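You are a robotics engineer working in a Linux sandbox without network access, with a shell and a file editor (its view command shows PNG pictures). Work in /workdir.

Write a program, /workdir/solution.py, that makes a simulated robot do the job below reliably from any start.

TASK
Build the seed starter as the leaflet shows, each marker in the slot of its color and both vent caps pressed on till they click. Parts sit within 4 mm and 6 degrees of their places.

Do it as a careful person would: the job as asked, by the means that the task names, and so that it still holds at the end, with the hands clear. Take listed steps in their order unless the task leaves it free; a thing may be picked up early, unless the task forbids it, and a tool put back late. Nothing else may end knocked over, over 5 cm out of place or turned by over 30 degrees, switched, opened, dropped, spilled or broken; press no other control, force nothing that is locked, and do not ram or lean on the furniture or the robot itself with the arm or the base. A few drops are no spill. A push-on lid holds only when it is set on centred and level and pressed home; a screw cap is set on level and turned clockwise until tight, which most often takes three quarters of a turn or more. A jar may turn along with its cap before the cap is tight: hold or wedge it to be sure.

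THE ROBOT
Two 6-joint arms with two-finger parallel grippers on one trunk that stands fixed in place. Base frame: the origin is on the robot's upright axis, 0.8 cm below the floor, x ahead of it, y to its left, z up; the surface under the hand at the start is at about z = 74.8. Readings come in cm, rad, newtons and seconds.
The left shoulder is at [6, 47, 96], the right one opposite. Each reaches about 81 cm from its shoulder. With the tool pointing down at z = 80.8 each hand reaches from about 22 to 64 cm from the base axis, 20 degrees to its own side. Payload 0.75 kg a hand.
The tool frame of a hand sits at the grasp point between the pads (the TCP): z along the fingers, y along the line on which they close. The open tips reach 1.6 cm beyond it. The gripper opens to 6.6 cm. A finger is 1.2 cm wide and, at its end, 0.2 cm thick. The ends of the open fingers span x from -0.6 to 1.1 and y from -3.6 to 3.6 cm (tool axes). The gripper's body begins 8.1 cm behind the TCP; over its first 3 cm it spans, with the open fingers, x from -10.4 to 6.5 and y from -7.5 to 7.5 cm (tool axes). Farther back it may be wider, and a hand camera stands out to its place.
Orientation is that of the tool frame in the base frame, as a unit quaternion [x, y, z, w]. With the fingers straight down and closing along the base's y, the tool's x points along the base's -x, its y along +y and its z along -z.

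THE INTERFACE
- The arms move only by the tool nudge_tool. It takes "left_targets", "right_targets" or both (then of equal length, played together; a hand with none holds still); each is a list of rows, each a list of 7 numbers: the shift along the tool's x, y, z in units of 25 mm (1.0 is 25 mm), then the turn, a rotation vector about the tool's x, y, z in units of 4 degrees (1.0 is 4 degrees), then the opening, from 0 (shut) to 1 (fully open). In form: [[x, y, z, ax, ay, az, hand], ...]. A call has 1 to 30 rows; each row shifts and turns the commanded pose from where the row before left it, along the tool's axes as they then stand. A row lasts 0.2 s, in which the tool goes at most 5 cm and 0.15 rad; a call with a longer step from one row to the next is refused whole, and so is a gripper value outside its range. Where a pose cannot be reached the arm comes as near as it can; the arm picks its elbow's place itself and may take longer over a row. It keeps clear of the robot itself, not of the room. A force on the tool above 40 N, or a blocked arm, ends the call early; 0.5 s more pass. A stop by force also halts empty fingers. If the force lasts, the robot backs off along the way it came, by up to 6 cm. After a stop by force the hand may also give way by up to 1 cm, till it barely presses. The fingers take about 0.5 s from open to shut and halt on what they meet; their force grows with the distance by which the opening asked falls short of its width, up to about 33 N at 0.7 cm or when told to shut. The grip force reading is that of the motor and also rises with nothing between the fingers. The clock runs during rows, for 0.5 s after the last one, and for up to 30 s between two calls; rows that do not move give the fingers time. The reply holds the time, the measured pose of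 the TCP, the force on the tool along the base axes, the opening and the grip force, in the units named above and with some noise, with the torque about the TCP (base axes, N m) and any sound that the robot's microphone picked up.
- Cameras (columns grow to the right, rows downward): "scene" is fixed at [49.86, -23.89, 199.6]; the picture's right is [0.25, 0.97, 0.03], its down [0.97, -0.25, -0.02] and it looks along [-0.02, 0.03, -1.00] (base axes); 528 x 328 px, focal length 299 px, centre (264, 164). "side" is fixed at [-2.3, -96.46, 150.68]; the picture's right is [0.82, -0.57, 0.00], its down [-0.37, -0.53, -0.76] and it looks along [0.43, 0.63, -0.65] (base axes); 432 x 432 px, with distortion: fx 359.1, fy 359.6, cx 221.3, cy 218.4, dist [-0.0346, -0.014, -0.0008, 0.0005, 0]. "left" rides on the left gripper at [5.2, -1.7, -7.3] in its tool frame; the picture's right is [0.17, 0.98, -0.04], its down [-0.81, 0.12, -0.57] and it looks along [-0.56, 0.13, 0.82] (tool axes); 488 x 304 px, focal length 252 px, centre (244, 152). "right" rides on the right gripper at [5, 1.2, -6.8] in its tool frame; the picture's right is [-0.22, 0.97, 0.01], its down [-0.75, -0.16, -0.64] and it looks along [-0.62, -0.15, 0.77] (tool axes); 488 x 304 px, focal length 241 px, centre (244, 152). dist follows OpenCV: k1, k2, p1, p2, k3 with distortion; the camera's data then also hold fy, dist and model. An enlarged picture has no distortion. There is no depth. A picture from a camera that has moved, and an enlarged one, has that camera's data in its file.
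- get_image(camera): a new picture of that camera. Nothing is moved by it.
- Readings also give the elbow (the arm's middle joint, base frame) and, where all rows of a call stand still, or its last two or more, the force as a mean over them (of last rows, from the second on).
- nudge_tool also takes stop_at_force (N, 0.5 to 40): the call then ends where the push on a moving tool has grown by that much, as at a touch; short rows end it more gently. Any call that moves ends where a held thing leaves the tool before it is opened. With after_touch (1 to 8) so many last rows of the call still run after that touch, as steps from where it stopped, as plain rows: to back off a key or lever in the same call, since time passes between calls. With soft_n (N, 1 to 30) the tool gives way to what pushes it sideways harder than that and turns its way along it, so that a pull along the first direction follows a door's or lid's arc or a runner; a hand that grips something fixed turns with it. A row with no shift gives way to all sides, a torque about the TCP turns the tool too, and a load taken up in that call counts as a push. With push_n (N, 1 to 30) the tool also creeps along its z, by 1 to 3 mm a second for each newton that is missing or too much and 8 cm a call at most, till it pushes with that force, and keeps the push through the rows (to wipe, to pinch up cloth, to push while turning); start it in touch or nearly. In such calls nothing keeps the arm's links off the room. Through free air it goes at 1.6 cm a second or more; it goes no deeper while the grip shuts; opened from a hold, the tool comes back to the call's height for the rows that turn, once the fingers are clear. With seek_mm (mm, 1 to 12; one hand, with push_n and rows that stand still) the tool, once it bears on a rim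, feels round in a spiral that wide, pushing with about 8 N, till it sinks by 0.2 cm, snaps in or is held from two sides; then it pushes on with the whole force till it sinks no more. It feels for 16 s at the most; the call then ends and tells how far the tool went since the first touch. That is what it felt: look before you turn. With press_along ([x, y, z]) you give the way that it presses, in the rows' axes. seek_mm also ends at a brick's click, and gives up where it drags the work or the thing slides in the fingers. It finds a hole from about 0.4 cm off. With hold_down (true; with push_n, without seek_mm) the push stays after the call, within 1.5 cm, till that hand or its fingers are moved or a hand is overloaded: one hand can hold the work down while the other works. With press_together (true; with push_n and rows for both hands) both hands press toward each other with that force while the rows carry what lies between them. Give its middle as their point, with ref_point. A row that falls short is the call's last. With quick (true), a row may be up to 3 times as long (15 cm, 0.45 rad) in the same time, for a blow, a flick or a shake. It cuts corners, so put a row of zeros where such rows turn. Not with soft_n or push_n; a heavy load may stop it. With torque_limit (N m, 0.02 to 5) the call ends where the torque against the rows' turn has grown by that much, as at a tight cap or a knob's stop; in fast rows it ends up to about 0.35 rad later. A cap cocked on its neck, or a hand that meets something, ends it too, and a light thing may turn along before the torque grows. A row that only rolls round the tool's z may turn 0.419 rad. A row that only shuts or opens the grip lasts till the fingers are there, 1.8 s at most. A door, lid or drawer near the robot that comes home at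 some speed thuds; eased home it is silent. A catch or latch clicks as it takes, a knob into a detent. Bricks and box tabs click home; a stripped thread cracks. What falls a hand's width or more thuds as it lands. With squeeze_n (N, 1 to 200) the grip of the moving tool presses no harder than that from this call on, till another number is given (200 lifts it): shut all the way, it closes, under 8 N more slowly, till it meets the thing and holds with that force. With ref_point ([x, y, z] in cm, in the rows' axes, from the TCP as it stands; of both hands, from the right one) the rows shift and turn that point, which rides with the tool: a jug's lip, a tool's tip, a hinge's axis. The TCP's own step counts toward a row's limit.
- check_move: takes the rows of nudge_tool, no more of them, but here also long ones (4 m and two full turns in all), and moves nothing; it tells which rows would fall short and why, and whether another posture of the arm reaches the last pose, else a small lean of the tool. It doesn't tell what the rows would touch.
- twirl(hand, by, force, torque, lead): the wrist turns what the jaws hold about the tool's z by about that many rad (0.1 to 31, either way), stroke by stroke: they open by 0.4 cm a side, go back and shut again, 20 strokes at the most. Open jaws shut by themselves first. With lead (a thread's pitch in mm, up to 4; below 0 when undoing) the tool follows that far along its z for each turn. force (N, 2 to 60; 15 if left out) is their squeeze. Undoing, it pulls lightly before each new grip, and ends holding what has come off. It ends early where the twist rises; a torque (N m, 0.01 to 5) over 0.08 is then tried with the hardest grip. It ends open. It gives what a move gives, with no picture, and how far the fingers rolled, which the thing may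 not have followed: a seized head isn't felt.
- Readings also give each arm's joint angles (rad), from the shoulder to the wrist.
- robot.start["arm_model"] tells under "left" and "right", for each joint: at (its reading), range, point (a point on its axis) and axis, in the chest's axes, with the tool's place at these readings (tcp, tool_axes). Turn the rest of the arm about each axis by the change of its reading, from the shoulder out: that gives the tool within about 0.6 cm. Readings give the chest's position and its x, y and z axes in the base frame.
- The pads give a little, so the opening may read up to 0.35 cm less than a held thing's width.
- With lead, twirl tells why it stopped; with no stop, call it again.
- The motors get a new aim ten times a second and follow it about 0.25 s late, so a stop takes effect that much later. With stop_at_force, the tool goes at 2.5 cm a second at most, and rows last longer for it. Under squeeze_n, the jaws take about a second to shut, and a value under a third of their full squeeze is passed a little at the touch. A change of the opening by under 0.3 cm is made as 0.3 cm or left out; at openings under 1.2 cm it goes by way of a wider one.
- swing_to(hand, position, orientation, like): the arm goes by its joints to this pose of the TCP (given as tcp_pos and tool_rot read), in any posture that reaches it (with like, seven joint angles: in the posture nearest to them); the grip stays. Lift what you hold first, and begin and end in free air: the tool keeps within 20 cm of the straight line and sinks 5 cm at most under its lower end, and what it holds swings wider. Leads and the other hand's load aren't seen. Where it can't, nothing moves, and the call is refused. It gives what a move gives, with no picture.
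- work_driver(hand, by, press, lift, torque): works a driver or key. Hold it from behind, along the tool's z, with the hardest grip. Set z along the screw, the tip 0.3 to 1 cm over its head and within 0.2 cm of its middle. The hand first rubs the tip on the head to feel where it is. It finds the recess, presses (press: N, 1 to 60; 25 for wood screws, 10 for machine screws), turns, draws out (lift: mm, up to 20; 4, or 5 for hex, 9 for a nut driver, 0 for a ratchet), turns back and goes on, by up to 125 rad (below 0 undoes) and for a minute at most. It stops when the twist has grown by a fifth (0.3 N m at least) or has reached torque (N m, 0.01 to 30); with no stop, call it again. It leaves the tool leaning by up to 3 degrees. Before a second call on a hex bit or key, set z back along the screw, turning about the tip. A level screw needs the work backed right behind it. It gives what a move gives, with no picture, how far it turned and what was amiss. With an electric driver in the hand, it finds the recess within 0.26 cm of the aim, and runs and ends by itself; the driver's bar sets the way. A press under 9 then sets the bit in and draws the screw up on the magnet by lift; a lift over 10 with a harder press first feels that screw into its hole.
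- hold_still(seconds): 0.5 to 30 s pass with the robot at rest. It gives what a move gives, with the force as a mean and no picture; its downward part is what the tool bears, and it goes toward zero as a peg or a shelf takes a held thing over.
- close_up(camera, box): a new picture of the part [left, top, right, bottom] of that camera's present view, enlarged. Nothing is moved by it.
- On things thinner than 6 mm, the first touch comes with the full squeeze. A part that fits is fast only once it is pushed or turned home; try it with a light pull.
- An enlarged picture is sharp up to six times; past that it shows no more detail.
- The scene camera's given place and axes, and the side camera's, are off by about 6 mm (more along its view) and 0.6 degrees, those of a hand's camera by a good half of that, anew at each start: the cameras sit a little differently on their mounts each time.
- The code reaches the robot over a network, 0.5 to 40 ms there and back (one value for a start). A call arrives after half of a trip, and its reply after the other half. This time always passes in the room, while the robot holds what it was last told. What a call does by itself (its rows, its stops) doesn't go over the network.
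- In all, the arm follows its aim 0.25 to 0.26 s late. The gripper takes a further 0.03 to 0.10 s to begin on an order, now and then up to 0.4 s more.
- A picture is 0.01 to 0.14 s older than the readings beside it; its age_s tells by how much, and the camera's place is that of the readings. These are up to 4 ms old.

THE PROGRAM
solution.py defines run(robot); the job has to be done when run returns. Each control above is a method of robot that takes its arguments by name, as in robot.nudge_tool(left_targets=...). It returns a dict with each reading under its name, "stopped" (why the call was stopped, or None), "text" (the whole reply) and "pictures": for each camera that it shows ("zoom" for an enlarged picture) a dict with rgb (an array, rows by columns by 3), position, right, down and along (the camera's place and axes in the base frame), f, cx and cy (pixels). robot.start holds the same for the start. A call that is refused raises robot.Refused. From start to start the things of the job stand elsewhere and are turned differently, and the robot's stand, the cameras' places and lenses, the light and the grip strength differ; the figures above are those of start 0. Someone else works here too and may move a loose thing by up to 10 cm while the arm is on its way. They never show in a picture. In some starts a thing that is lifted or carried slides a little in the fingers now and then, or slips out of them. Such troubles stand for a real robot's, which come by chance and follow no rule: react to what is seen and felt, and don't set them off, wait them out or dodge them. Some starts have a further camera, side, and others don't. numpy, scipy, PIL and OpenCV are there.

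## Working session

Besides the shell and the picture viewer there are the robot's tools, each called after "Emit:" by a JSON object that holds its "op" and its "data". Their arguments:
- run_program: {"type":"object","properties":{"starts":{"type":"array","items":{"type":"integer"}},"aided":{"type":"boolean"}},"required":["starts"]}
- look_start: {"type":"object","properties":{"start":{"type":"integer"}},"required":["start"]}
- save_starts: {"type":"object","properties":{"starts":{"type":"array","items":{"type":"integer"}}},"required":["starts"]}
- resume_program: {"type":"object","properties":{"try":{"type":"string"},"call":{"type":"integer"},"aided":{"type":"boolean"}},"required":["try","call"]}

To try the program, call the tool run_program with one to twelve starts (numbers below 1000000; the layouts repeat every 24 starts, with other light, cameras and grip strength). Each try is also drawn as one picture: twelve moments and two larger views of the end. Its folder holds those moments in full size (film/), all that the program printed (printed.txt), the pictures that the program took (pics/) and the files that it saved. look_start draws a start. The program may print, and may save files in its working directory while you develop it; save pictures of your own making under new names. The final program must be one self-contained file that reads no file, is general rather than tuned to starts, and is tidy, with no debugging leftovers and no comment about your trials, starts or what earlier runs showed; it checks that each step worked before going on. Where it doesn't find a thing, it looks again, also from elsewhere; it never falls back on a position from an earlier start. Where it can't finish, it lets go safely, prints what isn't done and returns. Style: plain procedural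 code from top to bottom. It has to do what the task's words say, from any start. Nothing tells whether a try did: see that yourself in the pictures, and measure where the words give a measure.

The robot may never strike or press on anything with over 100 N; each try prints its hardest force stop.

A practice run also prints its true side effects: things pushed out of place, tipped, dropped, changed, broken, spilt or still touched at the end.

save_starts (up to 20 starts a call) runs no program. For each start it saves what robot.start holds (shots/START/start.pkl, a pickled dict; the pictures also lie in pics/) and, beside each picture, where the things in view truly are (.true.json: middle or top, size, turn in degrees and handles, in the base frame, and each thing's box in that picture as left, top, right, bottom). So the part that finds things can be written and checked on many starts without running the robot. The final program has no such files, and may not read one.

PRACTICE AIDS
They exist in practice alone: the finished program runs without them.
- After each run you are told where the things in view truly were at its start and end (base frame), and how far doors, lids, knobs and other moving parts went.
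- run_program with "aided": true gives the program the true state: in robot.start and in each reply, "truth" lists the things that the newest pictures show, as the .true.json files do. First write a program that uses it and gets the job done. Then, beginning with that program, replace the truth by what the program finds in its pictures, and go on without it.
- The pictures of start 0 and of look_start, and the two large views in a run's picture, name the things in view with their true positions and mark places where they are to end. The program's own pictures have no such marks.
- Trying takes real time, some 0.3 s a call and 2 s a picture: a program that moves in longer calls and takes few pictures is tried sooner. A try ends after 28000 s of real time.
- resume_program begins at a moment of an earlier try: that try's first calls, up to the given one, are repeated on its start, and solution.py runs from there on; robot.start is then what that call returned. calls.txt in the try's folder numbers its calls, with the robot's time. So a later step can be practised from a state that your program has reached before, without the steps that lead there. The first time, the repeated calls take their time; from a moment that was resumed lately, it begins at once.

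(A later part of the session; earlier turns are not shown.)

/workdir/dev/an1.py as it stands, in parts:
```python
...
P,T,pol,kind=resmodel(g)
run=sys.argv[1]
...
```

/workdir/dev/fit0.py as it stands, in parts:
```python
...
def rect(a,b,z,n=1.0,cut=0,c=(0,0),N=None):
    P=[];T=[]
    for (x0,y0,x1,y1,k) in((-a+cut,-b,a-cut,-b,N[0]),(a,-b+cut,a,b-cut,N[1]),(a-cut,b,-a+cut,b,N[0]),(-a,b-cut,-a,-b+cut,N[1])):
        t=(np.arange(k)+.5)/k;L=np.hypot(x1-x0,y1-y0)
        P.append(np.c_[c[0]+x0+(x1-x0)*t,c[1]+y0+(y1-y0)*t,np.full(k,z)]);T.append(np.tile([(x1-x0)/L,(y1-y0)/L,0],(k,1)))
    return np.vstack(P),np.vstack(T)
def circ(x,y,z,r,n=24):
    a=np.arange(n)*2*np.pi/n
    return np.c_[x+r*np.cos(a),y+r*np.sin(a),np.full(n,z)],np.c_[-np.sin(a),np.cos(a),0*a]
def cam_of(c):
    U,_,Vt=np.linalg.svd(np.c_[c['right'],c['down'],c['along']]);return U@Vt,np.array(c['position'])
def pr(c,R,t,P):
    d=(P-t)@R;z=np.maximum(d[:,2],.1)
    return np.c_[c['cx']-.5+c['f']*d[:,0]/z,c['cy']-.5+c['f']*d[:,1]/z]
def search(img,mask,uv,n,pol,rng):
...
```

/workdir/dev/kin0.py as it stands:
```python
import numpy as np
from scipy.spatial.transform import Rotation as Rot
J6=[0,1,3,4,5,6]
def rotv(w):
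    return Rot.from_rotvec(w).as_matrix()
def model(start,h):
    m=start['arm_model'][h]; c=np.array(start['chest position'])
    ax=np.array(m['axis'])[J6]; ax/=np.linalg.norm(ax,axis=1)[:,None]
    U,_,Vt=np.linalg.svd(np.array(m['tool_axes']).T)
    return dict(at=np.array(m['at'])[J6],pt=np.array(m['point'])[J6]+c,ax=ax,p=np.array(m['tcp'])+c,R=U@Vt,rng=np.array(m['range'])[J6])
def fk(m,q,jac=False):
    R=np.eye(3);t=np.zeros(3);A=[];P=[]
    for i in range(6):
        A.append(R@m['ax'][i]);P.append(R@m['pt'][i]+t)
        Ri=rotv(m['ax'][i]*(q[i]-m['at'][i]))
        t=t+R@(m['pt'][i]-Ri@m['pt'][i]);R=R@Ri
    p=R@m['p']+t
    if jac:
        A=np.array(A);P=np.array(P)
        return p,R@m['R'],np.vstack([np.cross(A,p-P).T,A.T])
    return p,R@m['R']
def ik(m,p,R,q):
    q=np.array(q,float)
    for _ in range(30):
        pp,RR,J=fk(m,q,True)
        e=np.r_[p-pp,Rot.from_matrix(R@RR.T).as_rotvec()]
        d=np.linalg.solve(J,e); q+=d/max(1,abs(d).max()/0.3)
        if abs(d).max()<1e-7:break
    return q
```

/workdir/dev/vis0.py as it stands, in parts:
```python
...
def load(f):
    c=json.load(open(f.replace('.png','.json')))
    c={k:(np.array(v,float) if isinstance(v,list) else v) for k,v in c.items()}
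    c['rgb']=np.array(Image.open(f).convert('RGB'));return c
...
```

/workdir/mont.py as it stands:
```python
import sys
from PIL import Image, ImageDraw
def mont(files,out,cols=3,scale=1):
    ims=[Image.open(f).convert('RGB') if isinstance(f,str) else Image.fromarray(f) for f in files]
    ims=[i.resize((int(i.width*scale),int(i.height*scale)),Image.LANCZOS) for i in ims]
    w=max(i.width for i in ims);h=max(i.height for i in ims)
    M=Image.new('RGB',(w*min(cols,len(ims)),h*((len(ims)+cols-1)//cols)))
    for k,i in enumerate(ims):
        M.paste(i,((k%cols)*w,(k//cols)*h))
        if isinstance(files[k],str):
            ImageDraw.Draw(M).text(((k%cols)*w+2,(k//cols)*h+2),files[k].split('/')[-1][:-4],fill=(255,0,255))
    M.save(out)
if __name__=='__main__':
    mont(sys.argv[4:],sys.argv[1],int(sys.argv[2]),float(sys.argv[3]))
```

View /workdir/pics/a.png

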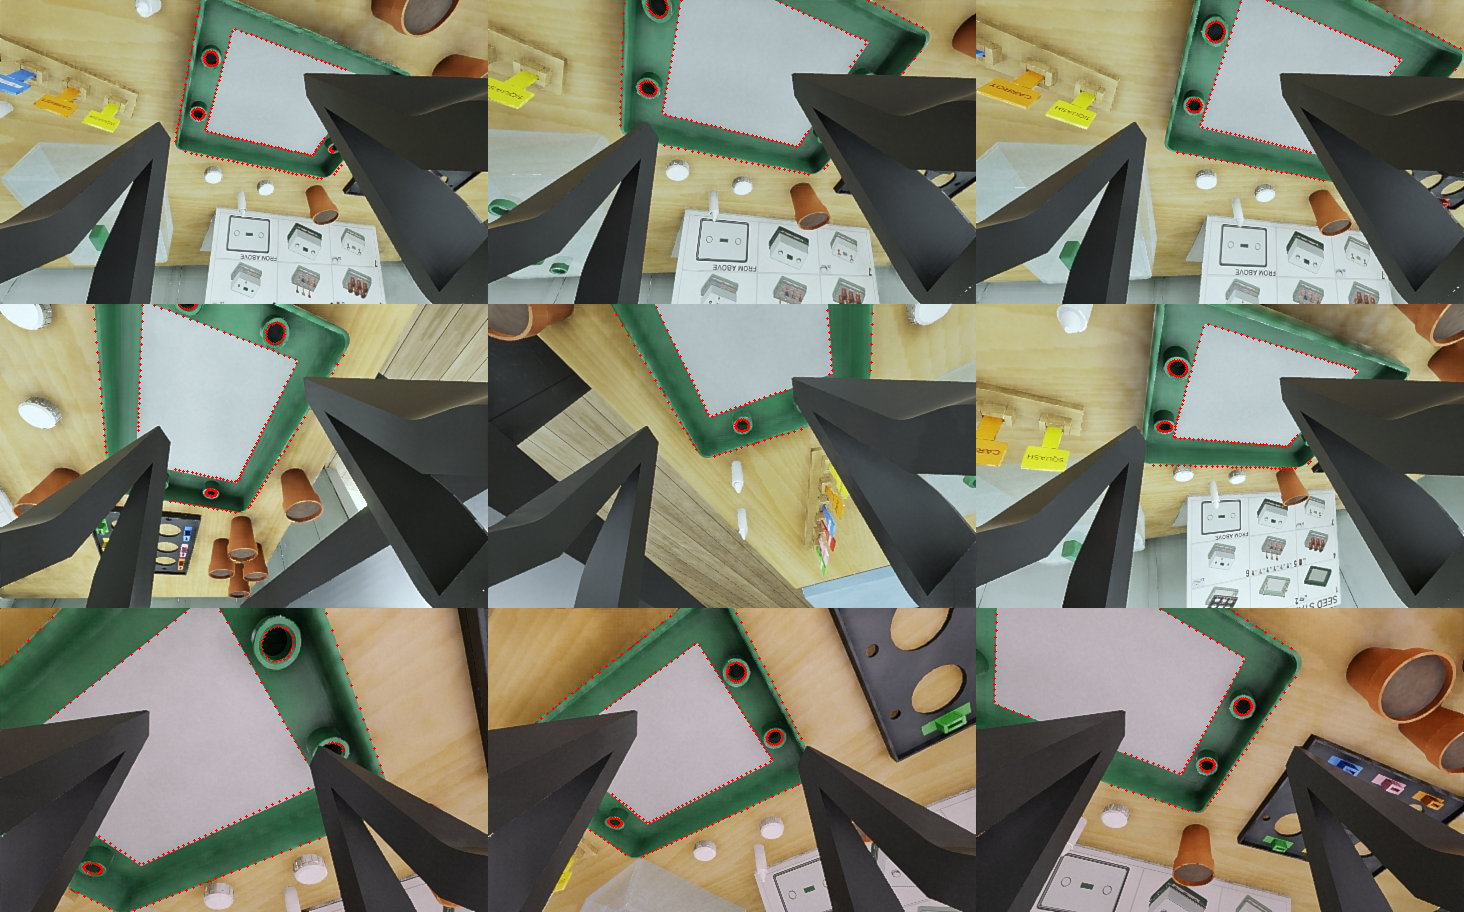

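```bash
cd /workdir; python3 dev/an1.py 005_start0; python3 dev/an1.py 005_start7; cat > dev/an2.py <<'EOF'
import sys;sys.path.insert(0,'/workdir/dev');sys.path.insert(0,'/workdir')
from fit0 import *
from mont import mont
np.set_printoptions(precision=3,suppress=True,linewidth=200)
g=dict(mb=7.0,a=12.8,b=9.3,h=2.75,rt=.18,sx=10.8,sy=3.6,sh=1.9,sr=.75,a0=12.9,b0=9.4,z0=0.0)
def modl(g,t):
    parts=[(rect(9.2,g['mb'],.32,N=(40,30)),-1),(rect(g['a'],g['b'],g['h'],cut=1.2,N=(40,30)),1),(rect(g['a0'],g['b0'],g['z0'],cut=1.2,N=(40,30)),1)]
    for sx in(1,-1):
        for sy in(1,-1): parts.append((circ(sx*g['sx'],sy*g['sy'],g['sh'],g['sr']),1))
    P=np.vstack([p[0][0] for p in parts]);T=np.vstack([p[0][1] for p in parts]);pol=np.concatenate([np.full(len(p[0][0]),p[1]) for p in parts]);kind=np.concatenate([np.full(len(p[0][0]),min(i,3)) for i,p in enumerate(parts)])
    N=np.cross(P-t,T);N/=np.linalg.norm(N,axis=1)[:,None];P=P+N*((kind==1)*g['rt'])[:,None]
    away=((P-t)*np.c_[T[:,1],-T[:,0],0*T[:,0]]).sum(1)/np.linalg.norm(P-t,axis=1)
    vis=np.where(kind==1,away>.05,np.where(kind==2,away<-.15,True))
    # hidden by near wall
    k=(3.0-P[:,2])/(t[2]-P[:,2]);Q=P+(t-P)*k[:,None];vis&=~(((kind==0)|(kind==3))&((abs(Q[:,0])>12.4)|(abs(Q[:,1])>8.9)))
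    return P,T,pol,kind,vis
V=[]
for run in('005_start0','005_start3','005_start7'):
    L=pickle.load(open(f'/workdir/runs/{run}/log.pkl','rb'));O=pickle.load(open(f'/workdir/dev/cal_{run}.pkl','rb'))
    for h in('left','right'):
        E=[o for o in O if o['h']==h]
        if len(E)<5 or (h=='left' and run[-1]=='0'):continue
        st=np.array([L['log'][o['i']]['r']['pics'][h]['rgb'].max(2) for o in E]);mask=cv2.erode((np.percentile(st,80,axis=0)>105).astype(np.uint8),np.ones((7,7)))
        for o in E:
            c=L['log'][o['i']]['r']['pics'][h];o['img']=cv2.GaussianBlur(c['rgb'].astype(np.float32).mean(2)/255,(0,0),.6);o['mask']=mask;o['run']=run
            o['R']=o['Ro'].T@o['R1'];o['t']=o['Ro'].T@(o['t1']-o['o'])/o['s']
            if o['good']>60:V.append(o)
keys=list(g)
for it in range(14):
    H=np.eye(len(keys))*1;b=np.zeros(len(keys));S=[];allr=[]
    for o in V:
        c=o['c'];R,t=o['R'],o['t'];P,T,pol,kind,vis=modl(g,t);uv=pr(c,R,t,P);d=pr(c,R,t,P+.01*T)-uv;d/=np.linalg.norm(d,axis=1)[:,None]+1e-12;n=np.c_[-d[:,1],d[:,0]]
        off,gr=search(o['img'],o['mask'],uv,n,pol,4 if it<5 else 2.5);ok=(gr>.05)&vis
        Jc=np.array([((pr(c,rotv(x[:3])@R,t+x[3:],P)-uv)*n).sum(1)/1e-4 for x in np.eye(6)*1e-4]).T[ok]
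        Jg=np.array([((pr(c,R,t,modl({**g,k:g[k]+1e-4},t)[0])-uv)*n).sum(1)/1e-4 for k in keys]).T[ok]
        r=off[ok];w=1/(1+(r/(1 if it<5 else .3))**2);A=np.linalg.inv(Jc.T@(Jc*w[:,None])+np.eye(6)*1e-2);B=Jc.T@(Jg*w[:,None]);u=Jc.T@(w*r)
        H+=Jg.T@(Jg*w[:,None])-B.T@A@B;b+=Jg.T@(w*r)-B.T@A@u;S.append((A,B,u));allr.append(np.c_[r,kind[ok]]);o['cov']=A*.09;o['P']=P[ok];o['tgt']=(uv+off[:,None]*n)[ok];o['n']=n[ok];o['med']=np.median(abs(r))
    dg=np.linalg.solve(H,b)
    for k,x in zip(keys,dg):g[k]+=x
    for o,(A,B,u) in zip(V,S):
        x=A@(u-B@dg);o['R']=rotv(x[:3])@o['R'];o['t']=o['t']+x[3:]
allr=np.vstack(allr);print({k:round(float(v),3) for k,v in g.items()},[np.median(abs(allr[allr[:,1]==k,0])).round(3) for k in range(4)])
for o in V:o.pop('img');o.pop('mask');o['R1']=o['Ro']@o['R'];o['t1']=o['o']+o['s']*o['Ro']@o['t']
pickle.dump(V,open('/workdir/dev/V.pkl','wb'))
np.set_printoptions(precision=2)
for o in V:
    if o['run'][-1]=='3' and o['h']=='right':
        D=o['R1']@o['R0'].T;A=rotv([0,0,-o['q'][0]]);print(o['i'],o['q'],'%.2f'%o['med'],A@np.degrees(Rot.from_matrix(D).as_rotvec()),A@(o['t1']+D@(o['tcp']-o['t0'])-o['tcp']))
EOF
python3 dev/an2.py
```

```text
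{'mb': 7.0, 'a': 12.8, 'b': 9.3, 'h': 2.75, 'rt': 0.18, 'sx': 10.8, 'sy': 3.6, 'sh': 1.9, 'sr': 0.75, 'a0': 12.9, 'b0': 9.4, 'z0': 0.0} [np.float64(nan), np.float64(nan), np.float64(nan), np.float64(nan)]
9 [0.83 0.51 1.24 0.   1.41 0.06] nan [ 2.15  0.36 82.4 ] [-16.46  24.88 -73.87]
11 [0.83 0.59 1.24 0.   1.31 0.06] nan [ 3.39  1.83 82.28] [-17.63  26.46 -73.56]
13 [0.83 0.72 1.18 0.   1.24 0.05] nan [ 2.34  0.83 82.3 ] [-19.88  28.47 -73.68]
15 [0.83 0.82 1.11 0.   1.22 0.05] nan [ 2.38  1.22 82.17] [-21.23  29.77 -73.63]
17 [0.83 0.76 1.16 0.   1.24 0.05] nan [ 2.33  0.46 82.27] [-20.23  28.71 -73.74]
19 [0.83 0.62 1.23 0.   1.31 0.05] nan [ 1.68 -0.4  82.32] [-18.53  26.71 -73.78]
21 [0.83 0.77 0.93 0.   1.45 0.05] nan [ 2.47  1.03 82.47] [-21.94  30.63 -73.74]
23 [0.83 0.62 1.22 0.   1.31 0.05] nan [ 2.56 -2.15 82.33] [-18.6   26.28 -74.1 ]
25 [0.83 0.49 1.45 0.   1.22 0.05] nan [ 2.29 -0.05 82.26] [-14.7   22.76 -73.57]
27 [0.83 0.59 1.23 0.   1.32 0.05] nan [ 1.85 -1.3  82.31] [-18.53  26.33 -73.96]
29 [0.9  0.61 1.21 0.   1.33 0.12] nan [ 2.85 -1.26 82.66] [-20.6   24.23 -74.01]
31 [0.83 0.61 1.23 0.   1.31 0.05] nan [ 1.81 -1.05 82.31] [-18.51  26.54 -73.89]
33 [ 0.75  0.61  1.23  0.    1.31 -0.02] nan [ 2.62 -0.22 82.3 ] [-16.49  29.   -73.76]
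35 [0.83 0.61 1.23 0.   1.31 0.04] nan [ 1.85 -1.64 82.33] [-18.55  26.43 -73.98]
37 [ 0.8   0.61  1.2   0.    1.33 -0.5 ] nan [ 2.96 -0.18 82.38] [-17.95  27.48 -73.8 ]
39 [ 0.78  0.66  1.12  0.    1.36 -1.05] nan [ 2.92 -0.24 82.48] [-18.52  29.27 -73.84]
41 [ 0.77  0.73  0.99  0.    1.42 -1.58] nan [ 3.04 -0.57 82.43] [-19.98  30.92 -73.88]
43 [ 0.78  0.84  0.79  0.    1.52 -2.26] nan [ 2.71  0.06 82.51] [-22.04  32.94 -73.83]
45 [ 0.77  0.76  0.98  0.01  1.42 -1.59] nan [ 3.19 -0.99 82.19] [-20.25  31.09 -73.93]
47 [ 0.79  0.64  1.19  0.    1.33 -0.51] nan [ 2.84 -0.78 82.53] [-18.04  27.86 -73.86]
49 [0.83 0.63 1.21 0.   1.32 0.04] nan [ 2.49  0.07 82.26] [-18.33  26.8  -73.63]
51 [0.86 0.63 1.19 0.   1.34 0.6 ] nan [ 3.44 -1.17 82.55] [-19.3   25.88 -74.02]
53 [0.88 0.67 1.1  0.   1.37 1.14] nan [ 2.78 -1.35 82.5 ] [-21.04  26.57 -73.91]
55 [0.88 0.74 0.97 0.   1.43 1.67] nan [ 1.74  0.4  82.18] [-22.65  28.7  -73.65]
57 [0.87 0.85 0.78 0.   1.52 2.35] nan [ 2.44  1.17 82.19] [-23.94  30.68 -73.68]
59 [0.88 0.69 1.09 0.   1.37 1.16] nan [ 2.13  1.19 81.94] [-20.87  27.4  -73.6 ]
61 [0.83 0.63 1.21 0.   1.32 0.05] nan [ 2.09  0.98 82.32] [-18.47  26.94 -73.64]
63 [0.83 1.09 0.34 0.01 1.95 0.05] nan [ 4.8  -1.88 82.72] [-21.34  30.83 -72.55]
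65 [0.83 1.09 0.33 0.01 1.94 0.05] nan [ 3.12  0.32 82.72] [-21.57  30.17 -73.97]
67 [0.83 0.61 1.31 0.   1.22 0.05] nan [ 1.37 -0.07 82.27] [-17.84  25.91 -74.09]
69 [ 0.84  0.35  1.79 -0.03  0.71  0.08] nan [ 3.45  1.79 82.24] [-14.29  22.7  -73.4 ]
71 [ 0.86  0.17  2.24 -0.26  0.18  0.33] nan [ 4.4   1.95 82.65] [ -9.13  16.92 -73.32]
73 [ 0.85  0.33  1.8  -0.03  0.71  0.09] nan [ 3.44  1.79 82.24] [-14.12  22.2  -73.39]
numpy/_core/fromnumeric.py:3860: RuntimeWarning: Mean of empty slice.
  return _methods._mean(a, axis=axis, dtype=dtype,
numpy/_core/_methods.py:144: RuntimeWarning: invalid value encountered in scalar divide
  ret = ret.dtype.type(ret / rcount)
```

```bash
cd /workdir; sed -i "s|o\['R'\]=o\['Ro'\].T@o\['R1'\];o\['t'\]=o\['Ro'\].T@(o\['t1'\]-o\['o'\])/o\['s'\]|o['R']=o['R1'];o['t']=o['t1']|" dev/an2.py; python3 dev/an2.py
```

```text
{'mb': 6.998, 'a': 12.608, 'b': 9.112, 'h': 2.446, 'rt': 0.415, 'sx': 10.766, 'sy': 3.59, 'sh': 1.737, 'sr': 0.716, 'a0': 12.715, 'b0': 9.207, 'z0': -0.031} [np.float64(0.067), np.float64(0.224), np.float64(0.261), np.float64(0.302)]
9 [0.83 0.51 1.24 0.   1.41 0.06] 0.12 [ 1.66 -1.62 -5.55] [0.37 0.55 0.19]
11 [0.83 0.59 1.24 0.   1.31 0.06] 0.10 [ 1.71 -1.64 -5.59] [0.31 0.56 0.21]
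13 [0.83 0.72 1.18 0.   1.24 0.05] 0.09 [ 1.65 -1.72 -5.64] [0.33 0.58 0.24]
15 [0.83 0.82 1.11 0.   1.22 0.05] 0.10 [ 1.61 -1.71 -5.67] [0.33 0.61 0.23]
17 [0.83 0.76 1.16 0.   1.24 0.05] 0.10 [ 1.62 -1.72 -5.63] [0.32 0.58 0.24]
19 [0.83 0.62 1.23 0.   1.31 0.05] 0.10 [ 1.62 -1.71 -5.58] [0.32 0.56 0.22]
21 [0.83 0.77 0.93 0.   1.45 0.05] 0.13 [ 1.7  -1.82 -5.42] [0.26 0.57 0.2 ]
23 [0.83 0.62 1.22 0.   1.31 0.05] 0.10 [ 1.52 -1.86 -5.62] [0.33 0.57 0.18]
25 [0.83 0.49 1.45 0.   1.22 0.05] 0.16 [ 1.55 -1.66 -5.73] [0.34 0.6  0.23]
27 [0.83 0.59 1.23 0.   1.32 0.05] 0.09 [ 1.58 -1.73 -5.6 ] [0.32 0.6  0.2 ]
29 [0.9  0.61 1.21 0.   1.33 0.12] 0.14 [ 1.64 -1.91 -5.45] [0.3  0.58 0.16]
31 [0.83 0.61 1.23 0.   1.31 0.05] 0.10 [ 1.61 -1.75 -5.61] [0.3  0.58 0.21]
33 [ 0.75  0.61  1.23  0.    1.31 -0.02] 0.10 [ 1.58 -1.62 -5.57] [0.3  0.59 0.19]
35 [0.83 0.61 1.23 0.   1.31 0.04] 0.10 [ 1.51 -1.82 -5.58] [0.3  0.6  0.18]
37 [ 0.8   0.61  1.2   0.    1.33 -0.5 ] 0.14 [ 1.61 -1.73 -5.56] [0.16 0.64 0.2 ]
39 [ 0.78  0.66  1.12  0.    1.36 -1.05] 0.17 [ 1.65 -1.77 -5.53] [-0.    0.64  0.14]
41 [ 0.77  0.73  0.99  0.    1.42 -1.58] 0.14 [ 1.54 -1.8  -5.5 ] [-0.15  0.56  0.15]
43 [ 0.78  0.84  0.79  0.    1.52 -2.26] 0.12 [ 1.53 -1.66 -5.46] [-0.21  0.37  0.16]
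45 [ 0.77  0.76  0.98  0.01  1.42 -1.59] 0.14 [ 1.59 -1.55 -5.54] [-0.07  0.51  0.18]
47 [ 0.79  0.64  1.19  0.    1.33 -0.51] 0.14 [ 1.37 -1.84 -5.51] [0.12 0.7  0.17]
49 [0.83 0.63 1.21 0.   1.32 0.04] 0.10 [ 1.66 -1.56 -5.64] [0.35 0.57 0.25]
51 [0.86 0.63 1.19 0.   1.34 0.6 ] 0.15 [ 1.5  -2.02 -5.51] [0.35 0.48 0.13]
53 [0.88 0.67 1.1  0.   1.37 1.14] 0.12 [ 1.56 -1.89 -5.51] [0.34 0.31 0.22]
55 [0.88 0.74 0.97 0.   1.43 1.67] 0.17 [ 1.27 -1.54 -5.54] [0.4  0.28 0.2 ]
57 [0.87 0.85 0.78 0.   1.52 2.35] 0.18 [ 1.83 -1.67 -5.44] [0.16 0.02 0.2 ]
59 [0.88 0.69 1.09 0.   1.37 1.16] 0.09 [ 1.57 -1.67 -5.66] [0.49 0.32 0.26]
61 [0.83 0.63 1.21 0.   1.32 0.05] 0.10 [ 1.7  -1.62 -5.57] [0.38 0.56 0.24]
63 [0.83 1.09 0.34 0.01 1.95 0.05] 0.12 [ 0.73 -4.51 -5.09] [1.13 0.54 1.4 ]
65 [0.83 1.09 0.33 0.01 1.94 0.05] 0.12 [ 0.75 -1.78 -5.13] [0.28 0.54 0.05]
67 [0.83 0.61 1.31 0.   1.22 0.05] 0.09 [ 1.65 -1.03 -5.69] [ 0.04  0.55 -0.05]
69 [ 0.84  0.35  1.79 -0.03  0.71  0.08] 0.14 [ 3.04 -1.69 -5.64] [0.28 0.49 0.42]
71 [ 0.86  0.17  2.24 -0.26  0.18  0.33] 0.22 [ 4.03 -2.22 -5.16] [0.13 0.61 0.35]
73 [ 0.85  0.33  1.8  -0.03  0.71  0.09] 0.14 [ 3.06 -1.71 -5.65] [0.27 0.48 0.42]
```

```bash
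cd /workdir; cat > dev/an3.py <<'EOF'
import sys;sys.path.insert(0,'/workdir/dev');sys.path.insert(0,'/workdir')
from fit0 import *
np.set_printoptions(precision=2,suppress=True,linewidth=200)
V=pickle.load(open('/workdir/dev/V.pkl','rb'))
for run in('005_start0','005_start3','005_start7'):
  st=pickle.load(open(f'/workdir/shots/{run[9:]}/start.pkl','rb'))
  for h in('left','right'):
    E=[o for o in V if o['run']==run and o['h']==h and o['med']<.2 and o['q'][2]>.5]
    if not E:continue
    m=model(st,h);R0,t0=cam_of(st['pictures'][h]);Rt=Rot.from_quat(st[h+'_tool_rot']).as_matrix();Rc=Rt.T@R0;tc=Rt.T@(t0-st[h+'_tcp_pos'])
    def pose(x,o):
        p,R,J=fk(m,o['q'],True);g=J[2]/50
        dq=x[:6].copy();dq[1]+=x[13]*g[1];dq[2]+=x[14]*g[2];dq[4]+=x[15]*g[4]
        p1,R1=fk(m,o['q']+dq);D=R1@R.T
        Rw=D@o['R0']@rotv(x[6:9]);tw=p1+D@(o['t0']-p)+R1@x[9:12]
        Ro=o['Ro']@rotv([0,0,x[12]]);return Ro.T@Rw,Ro.T@(tw-o['o'])/o['s']/(1+x[16])
    sig=np.r_[[.03]*5,.1,[.006]*3,[.3]*3,.005,.02,.02,.05,.01]
    def f(x):
        return np.concatenate([((pr(o['c'],*pose(x,o),o['P'])-o['tgt'])*o['n']).sum(1)[::2] for o in E]+[x/sig])
    s=least_squares(f,np.zeros(17),x_scale=sig,loss='soft_l1');x=s.x
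    dd=[]
    for o in E:
        R,t=pose(x,o);k=o['R0'].T@(o['tcp']-o['t0'])*1.6
        dd.append(np.r_[rotv([0,0,-o['q'][0]*(1 if h=='right' else -1)])@o['Ro']@((t+R@k)-(o['t']+o['R']@k))*10,np.degrees(Rot.from_matrix(R@o['R'].T).as_rotvec())])
    dd=np.array(dd)
    print(run,h,len(E),'dq deg',np.degrees(x[:6]),'cam',np.degrees(x[6:9]),x[9:12],'yaw %.2f'%np.degrees(x[12]),'sag',np.degrees(x[13:16]),'scale %.3f'%x[16],'px %.2f'%np.median(abs(s.fun)))
    print('    mad mm/deg',1.48*np.median(abs(dd),0),'max',abs(dd).max(0))
EOF
python3 dev/an3.py
```

```text
005_start0 right 30 dq deg [ 0.08 -1.96  1.35  0.47 -1.54  0.11] cam [-0.34  0.09  0.  ] [-0.2  -0.24  1.32] yaw 0.60 sag [-0.88  0.57 -1.49] scale -0.005 px 0.27
    mad mm/deg [0.79 0.43 0.35 0.5  0.11 0.07] max [7.49 6.38 3.02 0.83 0.75 0.76]
005_start3 left 30 dq deg [-0.36  0.49  0.06  0.53  0.23  1.05] cam [ 0.09 -0.12 -0.15] [0.23 0.06 0.01] yaw 0.32 sag [0.3  0.15 0.07] scale 0.004 px 0.18
    mad mm/deg [0.21 0.23 0.48 0.16 0.09 0.04] max [1.85 0.55 1.08 0.8  0.47 0.38]
005_start3 right 30 dq deg [-0.   -1.2   0.92  1.3  -1.11  5.01] cam [-0.39  0.25  0.3 ] [0.03 0.16 0.26] yaw 0.14 sag [-0.54  0.87 -1.13] scale -0.003 px 0.26
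    mad mm/deg [0.63 0.65 0.46 0.39 0.15 0.05] max [2.88 2.19 3.05 0.78 1.15 0.15]
005_start7 left 27 dq deg [-0.57 -1.23  0.78  1.99 -0.9  -5.19] cam [-0.29 -0.28 -0.17] [ 0.56  0.69 -0.53] yaw -0.60 sag [-0.7   0.57 -0.59] scale -0.004 px 0.25
    mad mm/deg [0.61 0.27 1.37 0.21 0.24 0.07] max [2.15 1.21 1.9  0.7  0.53 0.22]
005_start7 right 23 dq deg [-0.49  1.72 -0.91  0.58  1.96  0.37] cam [ 0.09 -0.13 -0.07] [ 0.13 -0.13 -0.02] yaw -1.01 sag [ 1.08  0.17 -0.63] scale 0.005 px 0.21
    mad mm/deg [0.35 0.35 0.66 0.22 0.07 0.06] max [9.8  1.02 9.31 1.35 1.18 0.07]
```

```bash
cd /workdir; python3 - <<'EOF'
import sys;sys.path.insert(0,'/workdir/dev');sys.path.insert(0,'/workdir')
from fit0 import *
np.set_printoptions(precision=2,suppress=True,linewidth=200)
V=pickle.load(open('/workdir/dev/V.pkl','rb'))
for o in V:
    if (o['run'][-1],o['h']) in(('0','right'),('7','left')):
        D=o['R1']@o['R0'].T;A=rotv([0,0,-o['q'][0]*(1 if o['h']=='right' else -1)]);print(o['i'],o['q'],'%.2f'%o['med'],A@np.degrees(Rot.from_matrix(D).as_rotvec()),A@(o['t1']+D@(o['tcp']-o['t0'])-o['tcp']))
EOF
```

```text
9 [0.57 0.48 1.29 0.   1.39 0.  ] 0.12 [ 0.85 -1.79 -0.54] [ 0.4  -0.13 -0.74]
11 [0.57 0.56 1.29 0.   1.29 0.  ] 0.10 [ 0.75 -1.76 -0.56] [ 0.39 -0.08 -0.71]
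13 [0.57 0.69 1.23 0.   1.22 0.  ] 0.17 [ 0.85 -1.72  0.01] [ 1.16  0.61 -0.7 ]
15 [0.57 0.79 1.16 0.   1.2  0.  ] 0.17 [ 0.84 -1.64 -0.83] [ 0.35  0.02 -0.68]
17 [0.57 0.72 1.21 0.   1.22 0.  ] 0.12 [ 0.69 -1.65 -0.81] [ 0.34  0.04 -0.66]
19 [0.57 0.6  1.26 0.   1.29 0.  ] 0.11 [ 0.59 -1.7  -0.78] [ 0.38  0.05 -0.71]
21 [0.57 0.72 1.   0.   1.42 0.  ] 0.11 [ 0.81 -1.8  -0.6 ] [ 0.37 -0.08 -0.76]
23 [0.57 0.6  1.26 0.   1.3  0.  ] 0.10 [ 0.74 -1.61 -0.75] [ 0.36  0.02 -0.7 ]
25 [0.57 0.46 1.49 0.   1.2  0.  ] 0.13 [ 0.6  -1.67 -0.77] [ 0.36  0.03 -0.69]
27 [0.57 0.57 1.28 0.   1.29 0.  ] 0.10 [ 0.61 -1.76 -0.76] [ 0.34  0.05 -0.72]
29 [ 0.65  0.57  1.28 -0.    1.29  0.08] 0.11 [ 0.61 -1.84 -0.68] [ 0.36  0.04 -0.74]
31 [0.58 0.57 1.27 0.   1.29 0.01] 0.11 [ 0.66 -1.63 -0.76] [ 0.38  0.02 -0.68]
33 [ 0.5   0.57  1.27  0.    1.29 -0.07] 0.10 [ 0.59 -1.62 -0.76] [ 0.34  0.02 -0.7 ]
35 [ 0.58  0.57  1.27  0.    1.29 -0.  ] 0.10 [ 0.63 -1.69 -0.75] [ 0.38  0.04 -0.69]
37 [ 0.55  0.58  1.25 -0.    1.3  -0.55] 0.14 [ 0.52 -1.91 -0.72] [ 0.38  0.23 -0.74]
39 [ 0.53  0.63  1.17  0.    1.34 -1.09] 0.18 [ 0.64 -1.78 -0.75] [ 0.38  0.39 -0.73]
41 [ 0.52  0.7   1.05  0.    1.39 -1.63] 0.12 [ 0.55 -1.97 -0.73] [ 0.16  0.53 -0.72]
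43 [ 0.52  0.8   0.86  0.    1.48 -2.31] 0.11 [ 0.6  -1.87 -0.7 ] [-0.01  0.58 -0.71]
45 [ 0.52  0.73  1.03  0.    1.4  -1.64] 0.14 [ 0.53 -2.1  -0.8 ] [ 0.15  0.57 -0.76]
47 [ 0.54  0.61  1.23 -0.    1.31 -0.56] 0.13 [ 0.52 -1.85 -0.73] [ 0.42  0.24 -0.75]
49 [ 0.57  0.59  1.26 -0.    1.3  -0.01] 0.10 [ 0.72 -1.65 -0.77] [ 0.38  0.01 -0.69]
51 [ 0.6   0.59  1.25 -0.    1.31  0.55] 0.13 [ 0.68 -1.71 -0.74] [ 0.22 -0.1  -0.73]
53 [ 0.62  0.63  1.16 -0.    1.35  1.1 ] 0.14 [ 0.46 -2.16 -0.6 ] [-0.07 -0.09 -0.84]
55 [ 0.63  0.69  1.06 -0.    1.39  1.62] 0.19 [ 0.46 -2.26 -0.55] [-0.31 -0.   -0.82]
57 [ 0.62  0.8   0.87 -0.    1.48  2.31] 0.22 [ 0.93 -1.81 -0.79] [-0.28  0.1  -0.71]
59 [0.62 0.66 1.15 0.   1.34 1.1 ] 0.12 [ 0.55 -1.69 -0.84] [ 0.04 -0.09 -0.73]
61 [0.58 0.59 1.27 0.   1.29 0.01] 0.10 [ 0.6  -1.65 -0.76] [ 0.37  0.04 -0.71]
63 [0.58 1.01 0.46 0.   1.89 0.  ] 0.13 [ 0.76 -1.7  -0.6 ] [ 0.33 -0.04 -0.85]
65 [0.58 1.11 0.27 0.   2.01 0.  ] 0.13 [ 0.68 -2.42 -0.56] [ 0.52 -0.01 -0.6 ]
67 [0.58 0.61 1.28 0.   1.27 0.  ] 0.12 [ 0.62 -1.01 -0.76] [-0.01  0.05 -1.02]
69 [ 0.58  0.35  1.76 -0.    0.76 -0.  ] 0.11 [ 0.64 -1.61 -0.87] [ 0.48  0.02 -0.45]
71 [ 0.57  0.15  2.23  0.    0.24 -0.01] 0.15 [ 0.48 -1.71 -0.88] [ 0.54  0.04 -0.24]
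73 [ 0.58  0.33  1.78  0.    0.76 -0.  ] 0.11 [ 0.65 -1.66 -0.88] [ 0.46 -0.01 -0.44]
99 [0.67 0.53 1.23 0.   1.41 0.05] 0.13 [-2.2  -1.6  -3.73] [-0.44  0.41  0.78]
101 [0.67 0.61 1.22 0.   1.31 0.05] 0.09 [-2.05 -1.74 -3.58] [-0.48  0.43  0.73]
103 [0.67 0.74 1.16 0.   1.25 0.05] 0.11 [-2.08 -1.6  -3.38] [-0.48  0.46  0.78]
105 [0.67 0.84 1.09 0.   1.22 0.05] 0.14 [-2.   -1.59 -3.38] [-0.48  0.5   0.81]
107 [0.67 0.76 1.16 0.   1.23 0.05] 0.12 [-2.16 -1.53 -3.37] [-0.44  0.49  0.83]
109 [0.67 0.63 1.22 0.   1.31 0.05] 0.10 [-2.17 -1.58 -3.5 ] [-0.42  0.45  0.79]
111 [0.67 0.78 0.93 0.   1.45 0.05] 0.14 [-2.19 -1.72 -3.75] [-0.49  0.48  0.73]
113 [0.67 0.64 1.2  0.   1.32 0.05] 0.09 [-2.18 -1.55 -3.51] [-0.42  0.43  0.8 ]
115 [0.67 0.5  1.44 0.   1.21 0.05] 0.12 [-2.04 -1.79 -3.38] [-0.44  0.37  0.67]
117 [0.67 0.61 1.22 0.   1.31 0.05] 0.15 [-1.97 -1.94 -3.58] [-0.58  0.4   0.67]
119 [ 0.6   0.61  1.22  0.    1.31 -0.02] 0.14 [-2.24 -1.56 -3.53] [-0.45  0.53  0.77]
121 [0.68 0.61 1.22 0.   1.31 0.04] 0.13 [-2.05 -1.74 -3.57] [-0.47  0.42  0.72]
123 [0.75 0.62 1.2  0.   1.32 0.12] 0.13 [-2.24 -1.53 -3.56] [-0.47  0.45  0.83]
125 [0.68 0.62 1.21 0.   1.31 0.06] 0.08 [-2.09 -1.56 -3.51] [-0.44  0.41  0.79]
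127 [ 0.7   0.63  1.19 -0.    1.33  0.6 ] 0.13 [-2.17 -1.64 -3.59] [-0.73  0.15  0.78]
129 [ 0.72  0.68  1.1  -0.01  1.36  1.14] 0.11 [-1.98 -1.66 -3.61] [-0.79 -0.3   0.83]
131 [ 0.72  0.76  0.96 -0.    1.43  1.67] 0.17 [-1.68 -1.55 -3.7 ] [-0.63 -0.7   0.81]
133 [ 0.72  0.87  0.75 -0.    1.52  2.35] 0.15 [-2.14 -1.02 -3.7 ] [-0.03 -0.83  0.97]
135 [ 0.73  0.78  0.95 -0.    1.43  1.68] 0.19 [-2.01 -1.02 -3.47] [-0.44 -0.7   0.98]
137 [ 0.71  0.66  1.16 -0.    1.33  0.61] 0.20 [-2.17 -1.85 -3.65] [-0.75  0.15  0.73]
139 [ 0.68  0.64  1.21 -0.    1.31  0.05] 0.08 [-2.26 -1.52 -3.49] [-0.41  0.46  0.83]
141 [ 0.65  0.64  1.19 -0.    1.33 -0.5 ] 0.22 [-2.13 -1.4  -3.41] [-0.06  0.57  0.83]
143 [ 0.62  0.67  1.11  0.    1.35 -1.05] 0.17 [-2.12 -1.41 -3.59] [0.33 0.51 0.74]
145 [ 0.62  0.74  0.98 -0.    1.42 -1.58] 0.14 [-2.17 -1.18 -3.68] [0.64 0.29 0.8 ]
147 [ 0.62  0.85  0.79 -0.01  1.51 -2.26] 0.13 [-1.93 -1.35 -3.86] [ 0.66 -0.24  0.81]
149 [ 0.62  0.7   1.1  -0.01  1.36 -1.06] 0.24 [-2.15 -1.49 -3.54] [0.3  0.48 0.75]
151 [ 0.67  0.64  1.21 -0.    1.31  0.04] 0.10 [-2.19 -1.44 -3.49] [-0.4   0.46  0.81]
153 [0.67 1.07 0.39 0.01 1.91 0.04] 0.13 [-3.56 -3.81 -4.08] [0.46 0.65 1.98]
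155 [0.67 1.07 0.36 0.01 1.92 0.04] 0.13 [-3.37 -1.57 -4.05] [-0.31  0.55  0.77]
157 [ 0.67  0.62  1.3  -0.    1.22  0.04] 0.11 [-1.98 -1.33 -3.41] [-0.58  0.43  0.71]
159 [ 0.68  0.37  1.77 -0.02  0.71  0.07] 0.18 [-0.36 -1.64 -2.91] [-0.68  0.56  0.63]
161 [ 0.7   0.18  2.23 -0.27  0.17  0.33] 0.20 [ 1.3  -1.4  -2.12] [-1.1   0.54  0.56]
163 [ 0.69  0.34  1.8  -0.04  0.69  0.08] 0.11 [-0.24 -1.54 -2.77] [-0.71  0.5   0.65]
```

```bash
cd /workdir; python3 - <<'EOF'
import sys;sys.path.insert(0,'/workdir/dev');sys.path.insert(0,'/workdir')
from fit0 import *
np.set_printoptions(precision=2,suppress=True,linewidth=200)
def back(c,u,v,z):
    d=c['along']+c['right']*(u-c['cx'])/c['f']+c['down']*(v-c['cy'])/c['f'];return c['position']+d*(z-c['position'][2])/d[2]
print(back(load('runs/003_start0/pics/006_zoom.png'),32,80,76),back(load('runs/003_start0/pics/008_zoom.png'),251,166,83))
# trunk plate corners from two views
for s,pts in((7,[(24,52),(62,152)]),(10,[(96,97),(384,76)]),(19,[(65,22),(104,127)])):
    c=load(f'shots/{s}/pics/000_scene.png');print([back(c,*p,83.3) for p in pts])
rows=[]
for s in(0,):
    L=pickle.load(open(f'/workdir/runs/005_start{s}/log.pkl','rb'));m=model(L['start'],'right');qp=None
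    for e in L['log'][7:61]:
        if e['name']!='nudge_tool':continue
        r=e['r'];q=ik(m,np.array(r['right_tcp_pos']),Rot.from_quat(r['right_tool_rot']).as_matrix(),np.array(r['right_joint angles'])[J6]);qc=ik(m,*e['cmd']['right'],q)
        if qp is not None:rows.append(np.r_[q-qp,qc-q]*1000)
        qp=q
rows=np.array(rows)
for j in range(6):
    for sg in(1,-1):
        k=rows[:,j]*sg>8;print(j,sg,np.round(rows[k,6+j]).astype(int))
EOF
```

```text
[ 38.77 -33.9   76.  ] [ 49.37 -56.39  83.  ]
[array([-24.88, -58.72,  83.3 ]), array([ 15.15, -58.54,  83.3 ])]
[array([ 11.82, -58.98,  83.3 ]), array([12.23, 44.98, 83.3 ])]
[array([-24.88, -60.08,  83.3 ]), array([ 14.74, -60.81,  83.3 ])]
0 1 [-1 -4  2  3  3  5  3]
0 -1 [-2 -5 -6 -7 -4]
1 1 [ 3 -2 -2  2 -1  1 -1  0 -8 -4  1 -7]
1 -1 [-20 -32 -30 -31 -28 -34 -28 -26 -29 -26]
2 1 [10 27 24 25 19 28 21 17 19 14]
2 -1 [ 5  8  3  5  2  3  3 19  2 12 -1 12]
3 1 []
3 -1 []
4 1 [ -9  -4  -5  -4  -3  -1  -2 -14  -1 -11   4  -6]
4 -1 [ -2   2  -7 -10  -9  -4 -12  -8  -4  -4  -2]
5 1 [ 2  0 11  2  4  2  5 10  6]
5 -1 [ -7 -12  -6  -9  -3  -3  -4  -8]
```

```bash
cd /workdir; mkdir -p src; cat > src/a_motion.py <<'EOF'
import itertools

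import cv2
import numpy as np
from scipy.optimize import least_squares
from scipy.spatial.transform import Rotation

# ---------------------------------------------------------------- poses (4 x 4, cm and rad)

UP = np.array([0.0, 0.0, 1.0])


def unit(v):
    v = np.asarray(v, float)
    return v / (np.linalg.norm(v, axis=-1, keepdims=True) + 1e-12)


def wrap(angle, period=2 * np.pi):
    return (angle + period / 2) % period - period / 2


def pose(shift=(0, 0, 0), turn=(0, 0, 0)):
    T = np.eye(4)
    T[:3, :3] = cv2.Rodrigues(np.array(turn, float))[0]
    T[:3, 3] = shift
    return T


def flat(x, y, z, yaw=0.0):
    return pose((x, y, z), (0, 0, yaw))


def inv(T):
    out = np.eye(4)
    out[:3, :3] = T[:3, :3].T
    out[:3, 3] = -T[:3, :3].T @ T[:3, 3]
    return out


def carry(T, points):
    return np.asarray(points, float) @ T[:3, :3].T + T[:3, 3]


def turn_of(T):
    return Rotation.from_matrix(T[:3, :3]).as_rotvec()


def yaw_of(T):
    """Heading of a pose, taken from its y axis, which stays level when a hand leans."""
    return np.arctan2(-T[0, 1], T[1, 1])


def raised(T, height):
    return pose((0, 0, height)) @ T


def hand_pose(point, yaw, lean=0.0):
    """Tool pose with level jaws; the fingers point down and, by lean, toward the heading yaw."""
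    return flat(*point, yaw) @ pose(turn=(0, np.pi - lean, 0))


# ---------------------------------------------------------------- arms

JOINTS = [0, 1, 3, 4, 5, 6]


def make_arm(robot, side):
    start = robot.start
    model = start["arm_model"][side]
    point = np.array(model["point"])[JOINTS]
    upper = point[2] - point[1]
    azimuth = model["at"][0] * model["axis"][0][2]
    outward = np.array([np.cos(azimuth), np.sin(azimuth), 0])
    arm = {
        "robot": robot, "side": side, "sign": round(model["axis"][0][2]),
        "shoulder": point[1] + start["chest position"],
        "links": (np.linalg.norm(upper), np.linalg.norm(point[4] - point[2]), np.linalg.norm(model["tcp"] - point[4])),
        "crook": np.arctan2(upper @ outward, upper[2]) - model["at"][1],
        "range": np.array(model["range"])[JOINTS],
        "opening": 6.6, "in_step": False,
        "play": np.array([[-6, -25, -5, -4, -3, -5], [4, 2, 10, 4, 2, 6]]) / 1000,
    }
    take_readings(arm, start)
    arm["command"] = arm["read"]
    return arm


def forward(arm, q):
    upper, fore, hand = arm["links"]
    sign = arm["sign"]
    a, b = q[1] + arm["crook"], q[1] + q[2]
    wrist = (upper * np.sin(a) + fore * np.sin(b), 0, upper * np.cos(a) + fore * np.cos(b))
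    return (flat(*arm["shoulder"], sign * q[0]) @ pose(wrist, (0, b, 0)) @ flat(0, 0, 0, sign * q[3])
            @ pose(turn=(0, q[4], 0)) @ flat(0, 0, hand, sign * q[5]))


def inverse(arm, T):
    """Joint angles for a tool pose, elbow up; out of reach, the elbow comes out beyond its range."""
    upper, fore, hand = arm["links"]
    sign = arm["sign"]
    wrist = T[:3, 3] - hand * T[:3, 2] - arm["shoulder"]
    azimuth = np.arctan2(wrist[1], wrist[0])
    bend = np.arccos(np.clip((wrist @ wrist - upper ** 2 - fore ** 2) / (2 * upper * fore), -1, 1))
    a = np.arctan2(np.hypot(*wrist[:2]), wrist[2]) - np.arctan2(fore * np.sin(bend), upper + fore * np.cos(bend))
    M = (flat(0, 0, 0, azimuth) @ pose(turn=(0, a + bend, 0)))[:3, :3].T @ T[:3, :3]
    return np.array([sign * azimuth, a - arm["crook"], bend + arm["crook"], sign * np.arctan2(M[1, 2], M[0, 2]),
                     np.arccos(np.clip(M[2, 2], -1, 1)), sign * np.arctan2(M[2, 1], -M[2, 0])])


def take_readings(arm, reply):
    side = arm["side"]
    arm["read"] = pose(reply[side + "_tcp_pos"], Rotation.from_quat(reply[side + "_tool_rot"]).as_rotvec())
    arm["q"] = inverse(arm, arm["read"])
    arm["width"] = reply[side + "_width"]
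    arm["force"] = np.array(reply.get(side + "_mean force", reply[side + "_force"]))


def send(arm, poses, **options):
    """Command a run of poses, one to a row. Returns the last reply; arm["in_step"] tells if all rows ran."""
    rows, last = [], arm["command"]
    for T in poses:
        step = inv(last) @ T
        rows.append([*map(float, step[:3, 3] / 2.5), *map(float, np.degrees(turn_of(step)) / 4), arm["opening"] / 6.6])
        last = T
    for first in range(0, len(rows), 30):
        reply = arm["robot"].nudge_tool(**{arm["side"] + "_targets": rows[first:first + 30]}, **options)
        take_readings(arm, reply)
        if reply["stopped"] or "out of reach" in reply["text"]:
            arm["command"], arm["in_step"] = arm["read"], False
            return reply
    arm["command"] = last
    return reply


def swing(arm, T):
    reply = arm["robot"].swing_to(hand=arm["side"], position=T[:3, 3].tolist(),
                                  orientation=Rotation.from_matrix(T[:3, :3]).as_quat().tolist(),
                                  like=np.insert(inverse(arm, T), 2, 0.0).tolist())
    take_readings(arm, reply)
    arm["command"], arm["in_step"] = T, True
    return reply


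def joint_path(arm, goal, step=3.0, least=1):
    qa, qb = inverse(arm, arm["command"]), inverse(arm, goal)
    fine = [forward(arm, qa + (qb - qa) * t) for t in np.linspace(0, 1, 11)]
    count = max(max(np.linalg.norm((inv(A) @ B)[:3, 3]) / step, np.linalg.norm(turn_of(inv(A) @ B)) / 0.13) for A, B in zip(fine, fine[1:]))
    count = max(least, int(np.ceil(count * 10)))
    return [forward(arm, qa + (qb - qa) * (k + 1) / count) for k in range(count)]
EOF
cat > src/z_log.py <<'EOF'


import pickle as _pickle, time as _time, traceback as _tb
class _Logged:
    def __init__(s, robot):
        s.r = robot; s.start = robot.start; s.Refused = robot.Refused; s.log = []; s.notes = []
    def __getattr__(s, name):
        def f(**kw):
            t = _time.time()
            try: r = getattr(s.r, name)(**kw)
            except s.Refused as e:
                s.log.append(dict(name=name, kw=kw, refused=str(e))); raise
            rec = {k: v for k, v in r.items() if k != 'pictures'}
            rec['pictures'] = {c: {a: b for a, b in p.items() if a != 'rgb'} for c, p in r.get('pictures', {}).items()}
            s.log.append(dict(name=name, kw=kw, r=rec, dt=_time.time() - t))
            return r
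        return f
    def note(s, *a):
        s.notes.append((len(s.log),) + a)
_run = run
def run(robot):
    L = _Logged(robot)
    try: _run(L)
    except Exception:
        print(_tb.format_exc()[-1200:])
    finally:
        st = dict(robot.start); st['pictures'] = {c: dict(p) for c, p in st['pictures'].items()}
        _pickle.dump(dict(log=L.log, notes=L.notes, start=st), open('log.pkl', 'wb'))
EOF
cat > dev/exp2.py <<'EOF'
def _pj(c,P):
    d=np.array(P,float)-c['position']; z=d@c['along']
    return np.array([c['cx']+c['f']*(d@c['right'])/z,c['cy']+c['f']*(d@c['down'])/z]),z
def run(robot):
    arms={s:make_arm(robot,s) for s in('left','right')}
    rng=np.random.default_rng(1)
    for s,a in arms.items():
        r=swing(a,a['read']); robot.note('swing',r['text'])
        send(a,joint_path(a,hand_pose((6,-a['sign']*22,102),a['sign']*np.pi/2)))
    robot.get_image(camera='scene')
    a=arms['right']
    for rad,lean in((52,0),(64,.45)):
        T0=hand_pose((6+rad*np.cos(.7),-47+rad*np.sin(.7),86),.7,lean)
        send(a,joint_path(a,raised(T0,8)));send(a,joint_path(a,T0))
        for mode in(1,3,6):
            for i in range(16):
                T=pose(rng.normal(0,.15 if i%2 else .4,3))@(a['read'] if i%2 else T0)
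                q=inverse(a,T);q0=a['q'];qc0=inverse(a,a['command'])
                qc=np.where(abs(q-q0)<.0005,qc0,q+np.where(q>q0,a['play'][1],a['play'][0]))
                send(a,joint_path(a,forward(a,qc),least=mode))
                robot.note('fine',rad,mode,q0,q,qc0,qc,a['q'],a['read'][:3,3]-T[:3,3],a['force'])
EOF
cat src/a_motion.py dev/exp2.py src/z_log.py > solution.py
```

```text
(no output)
```

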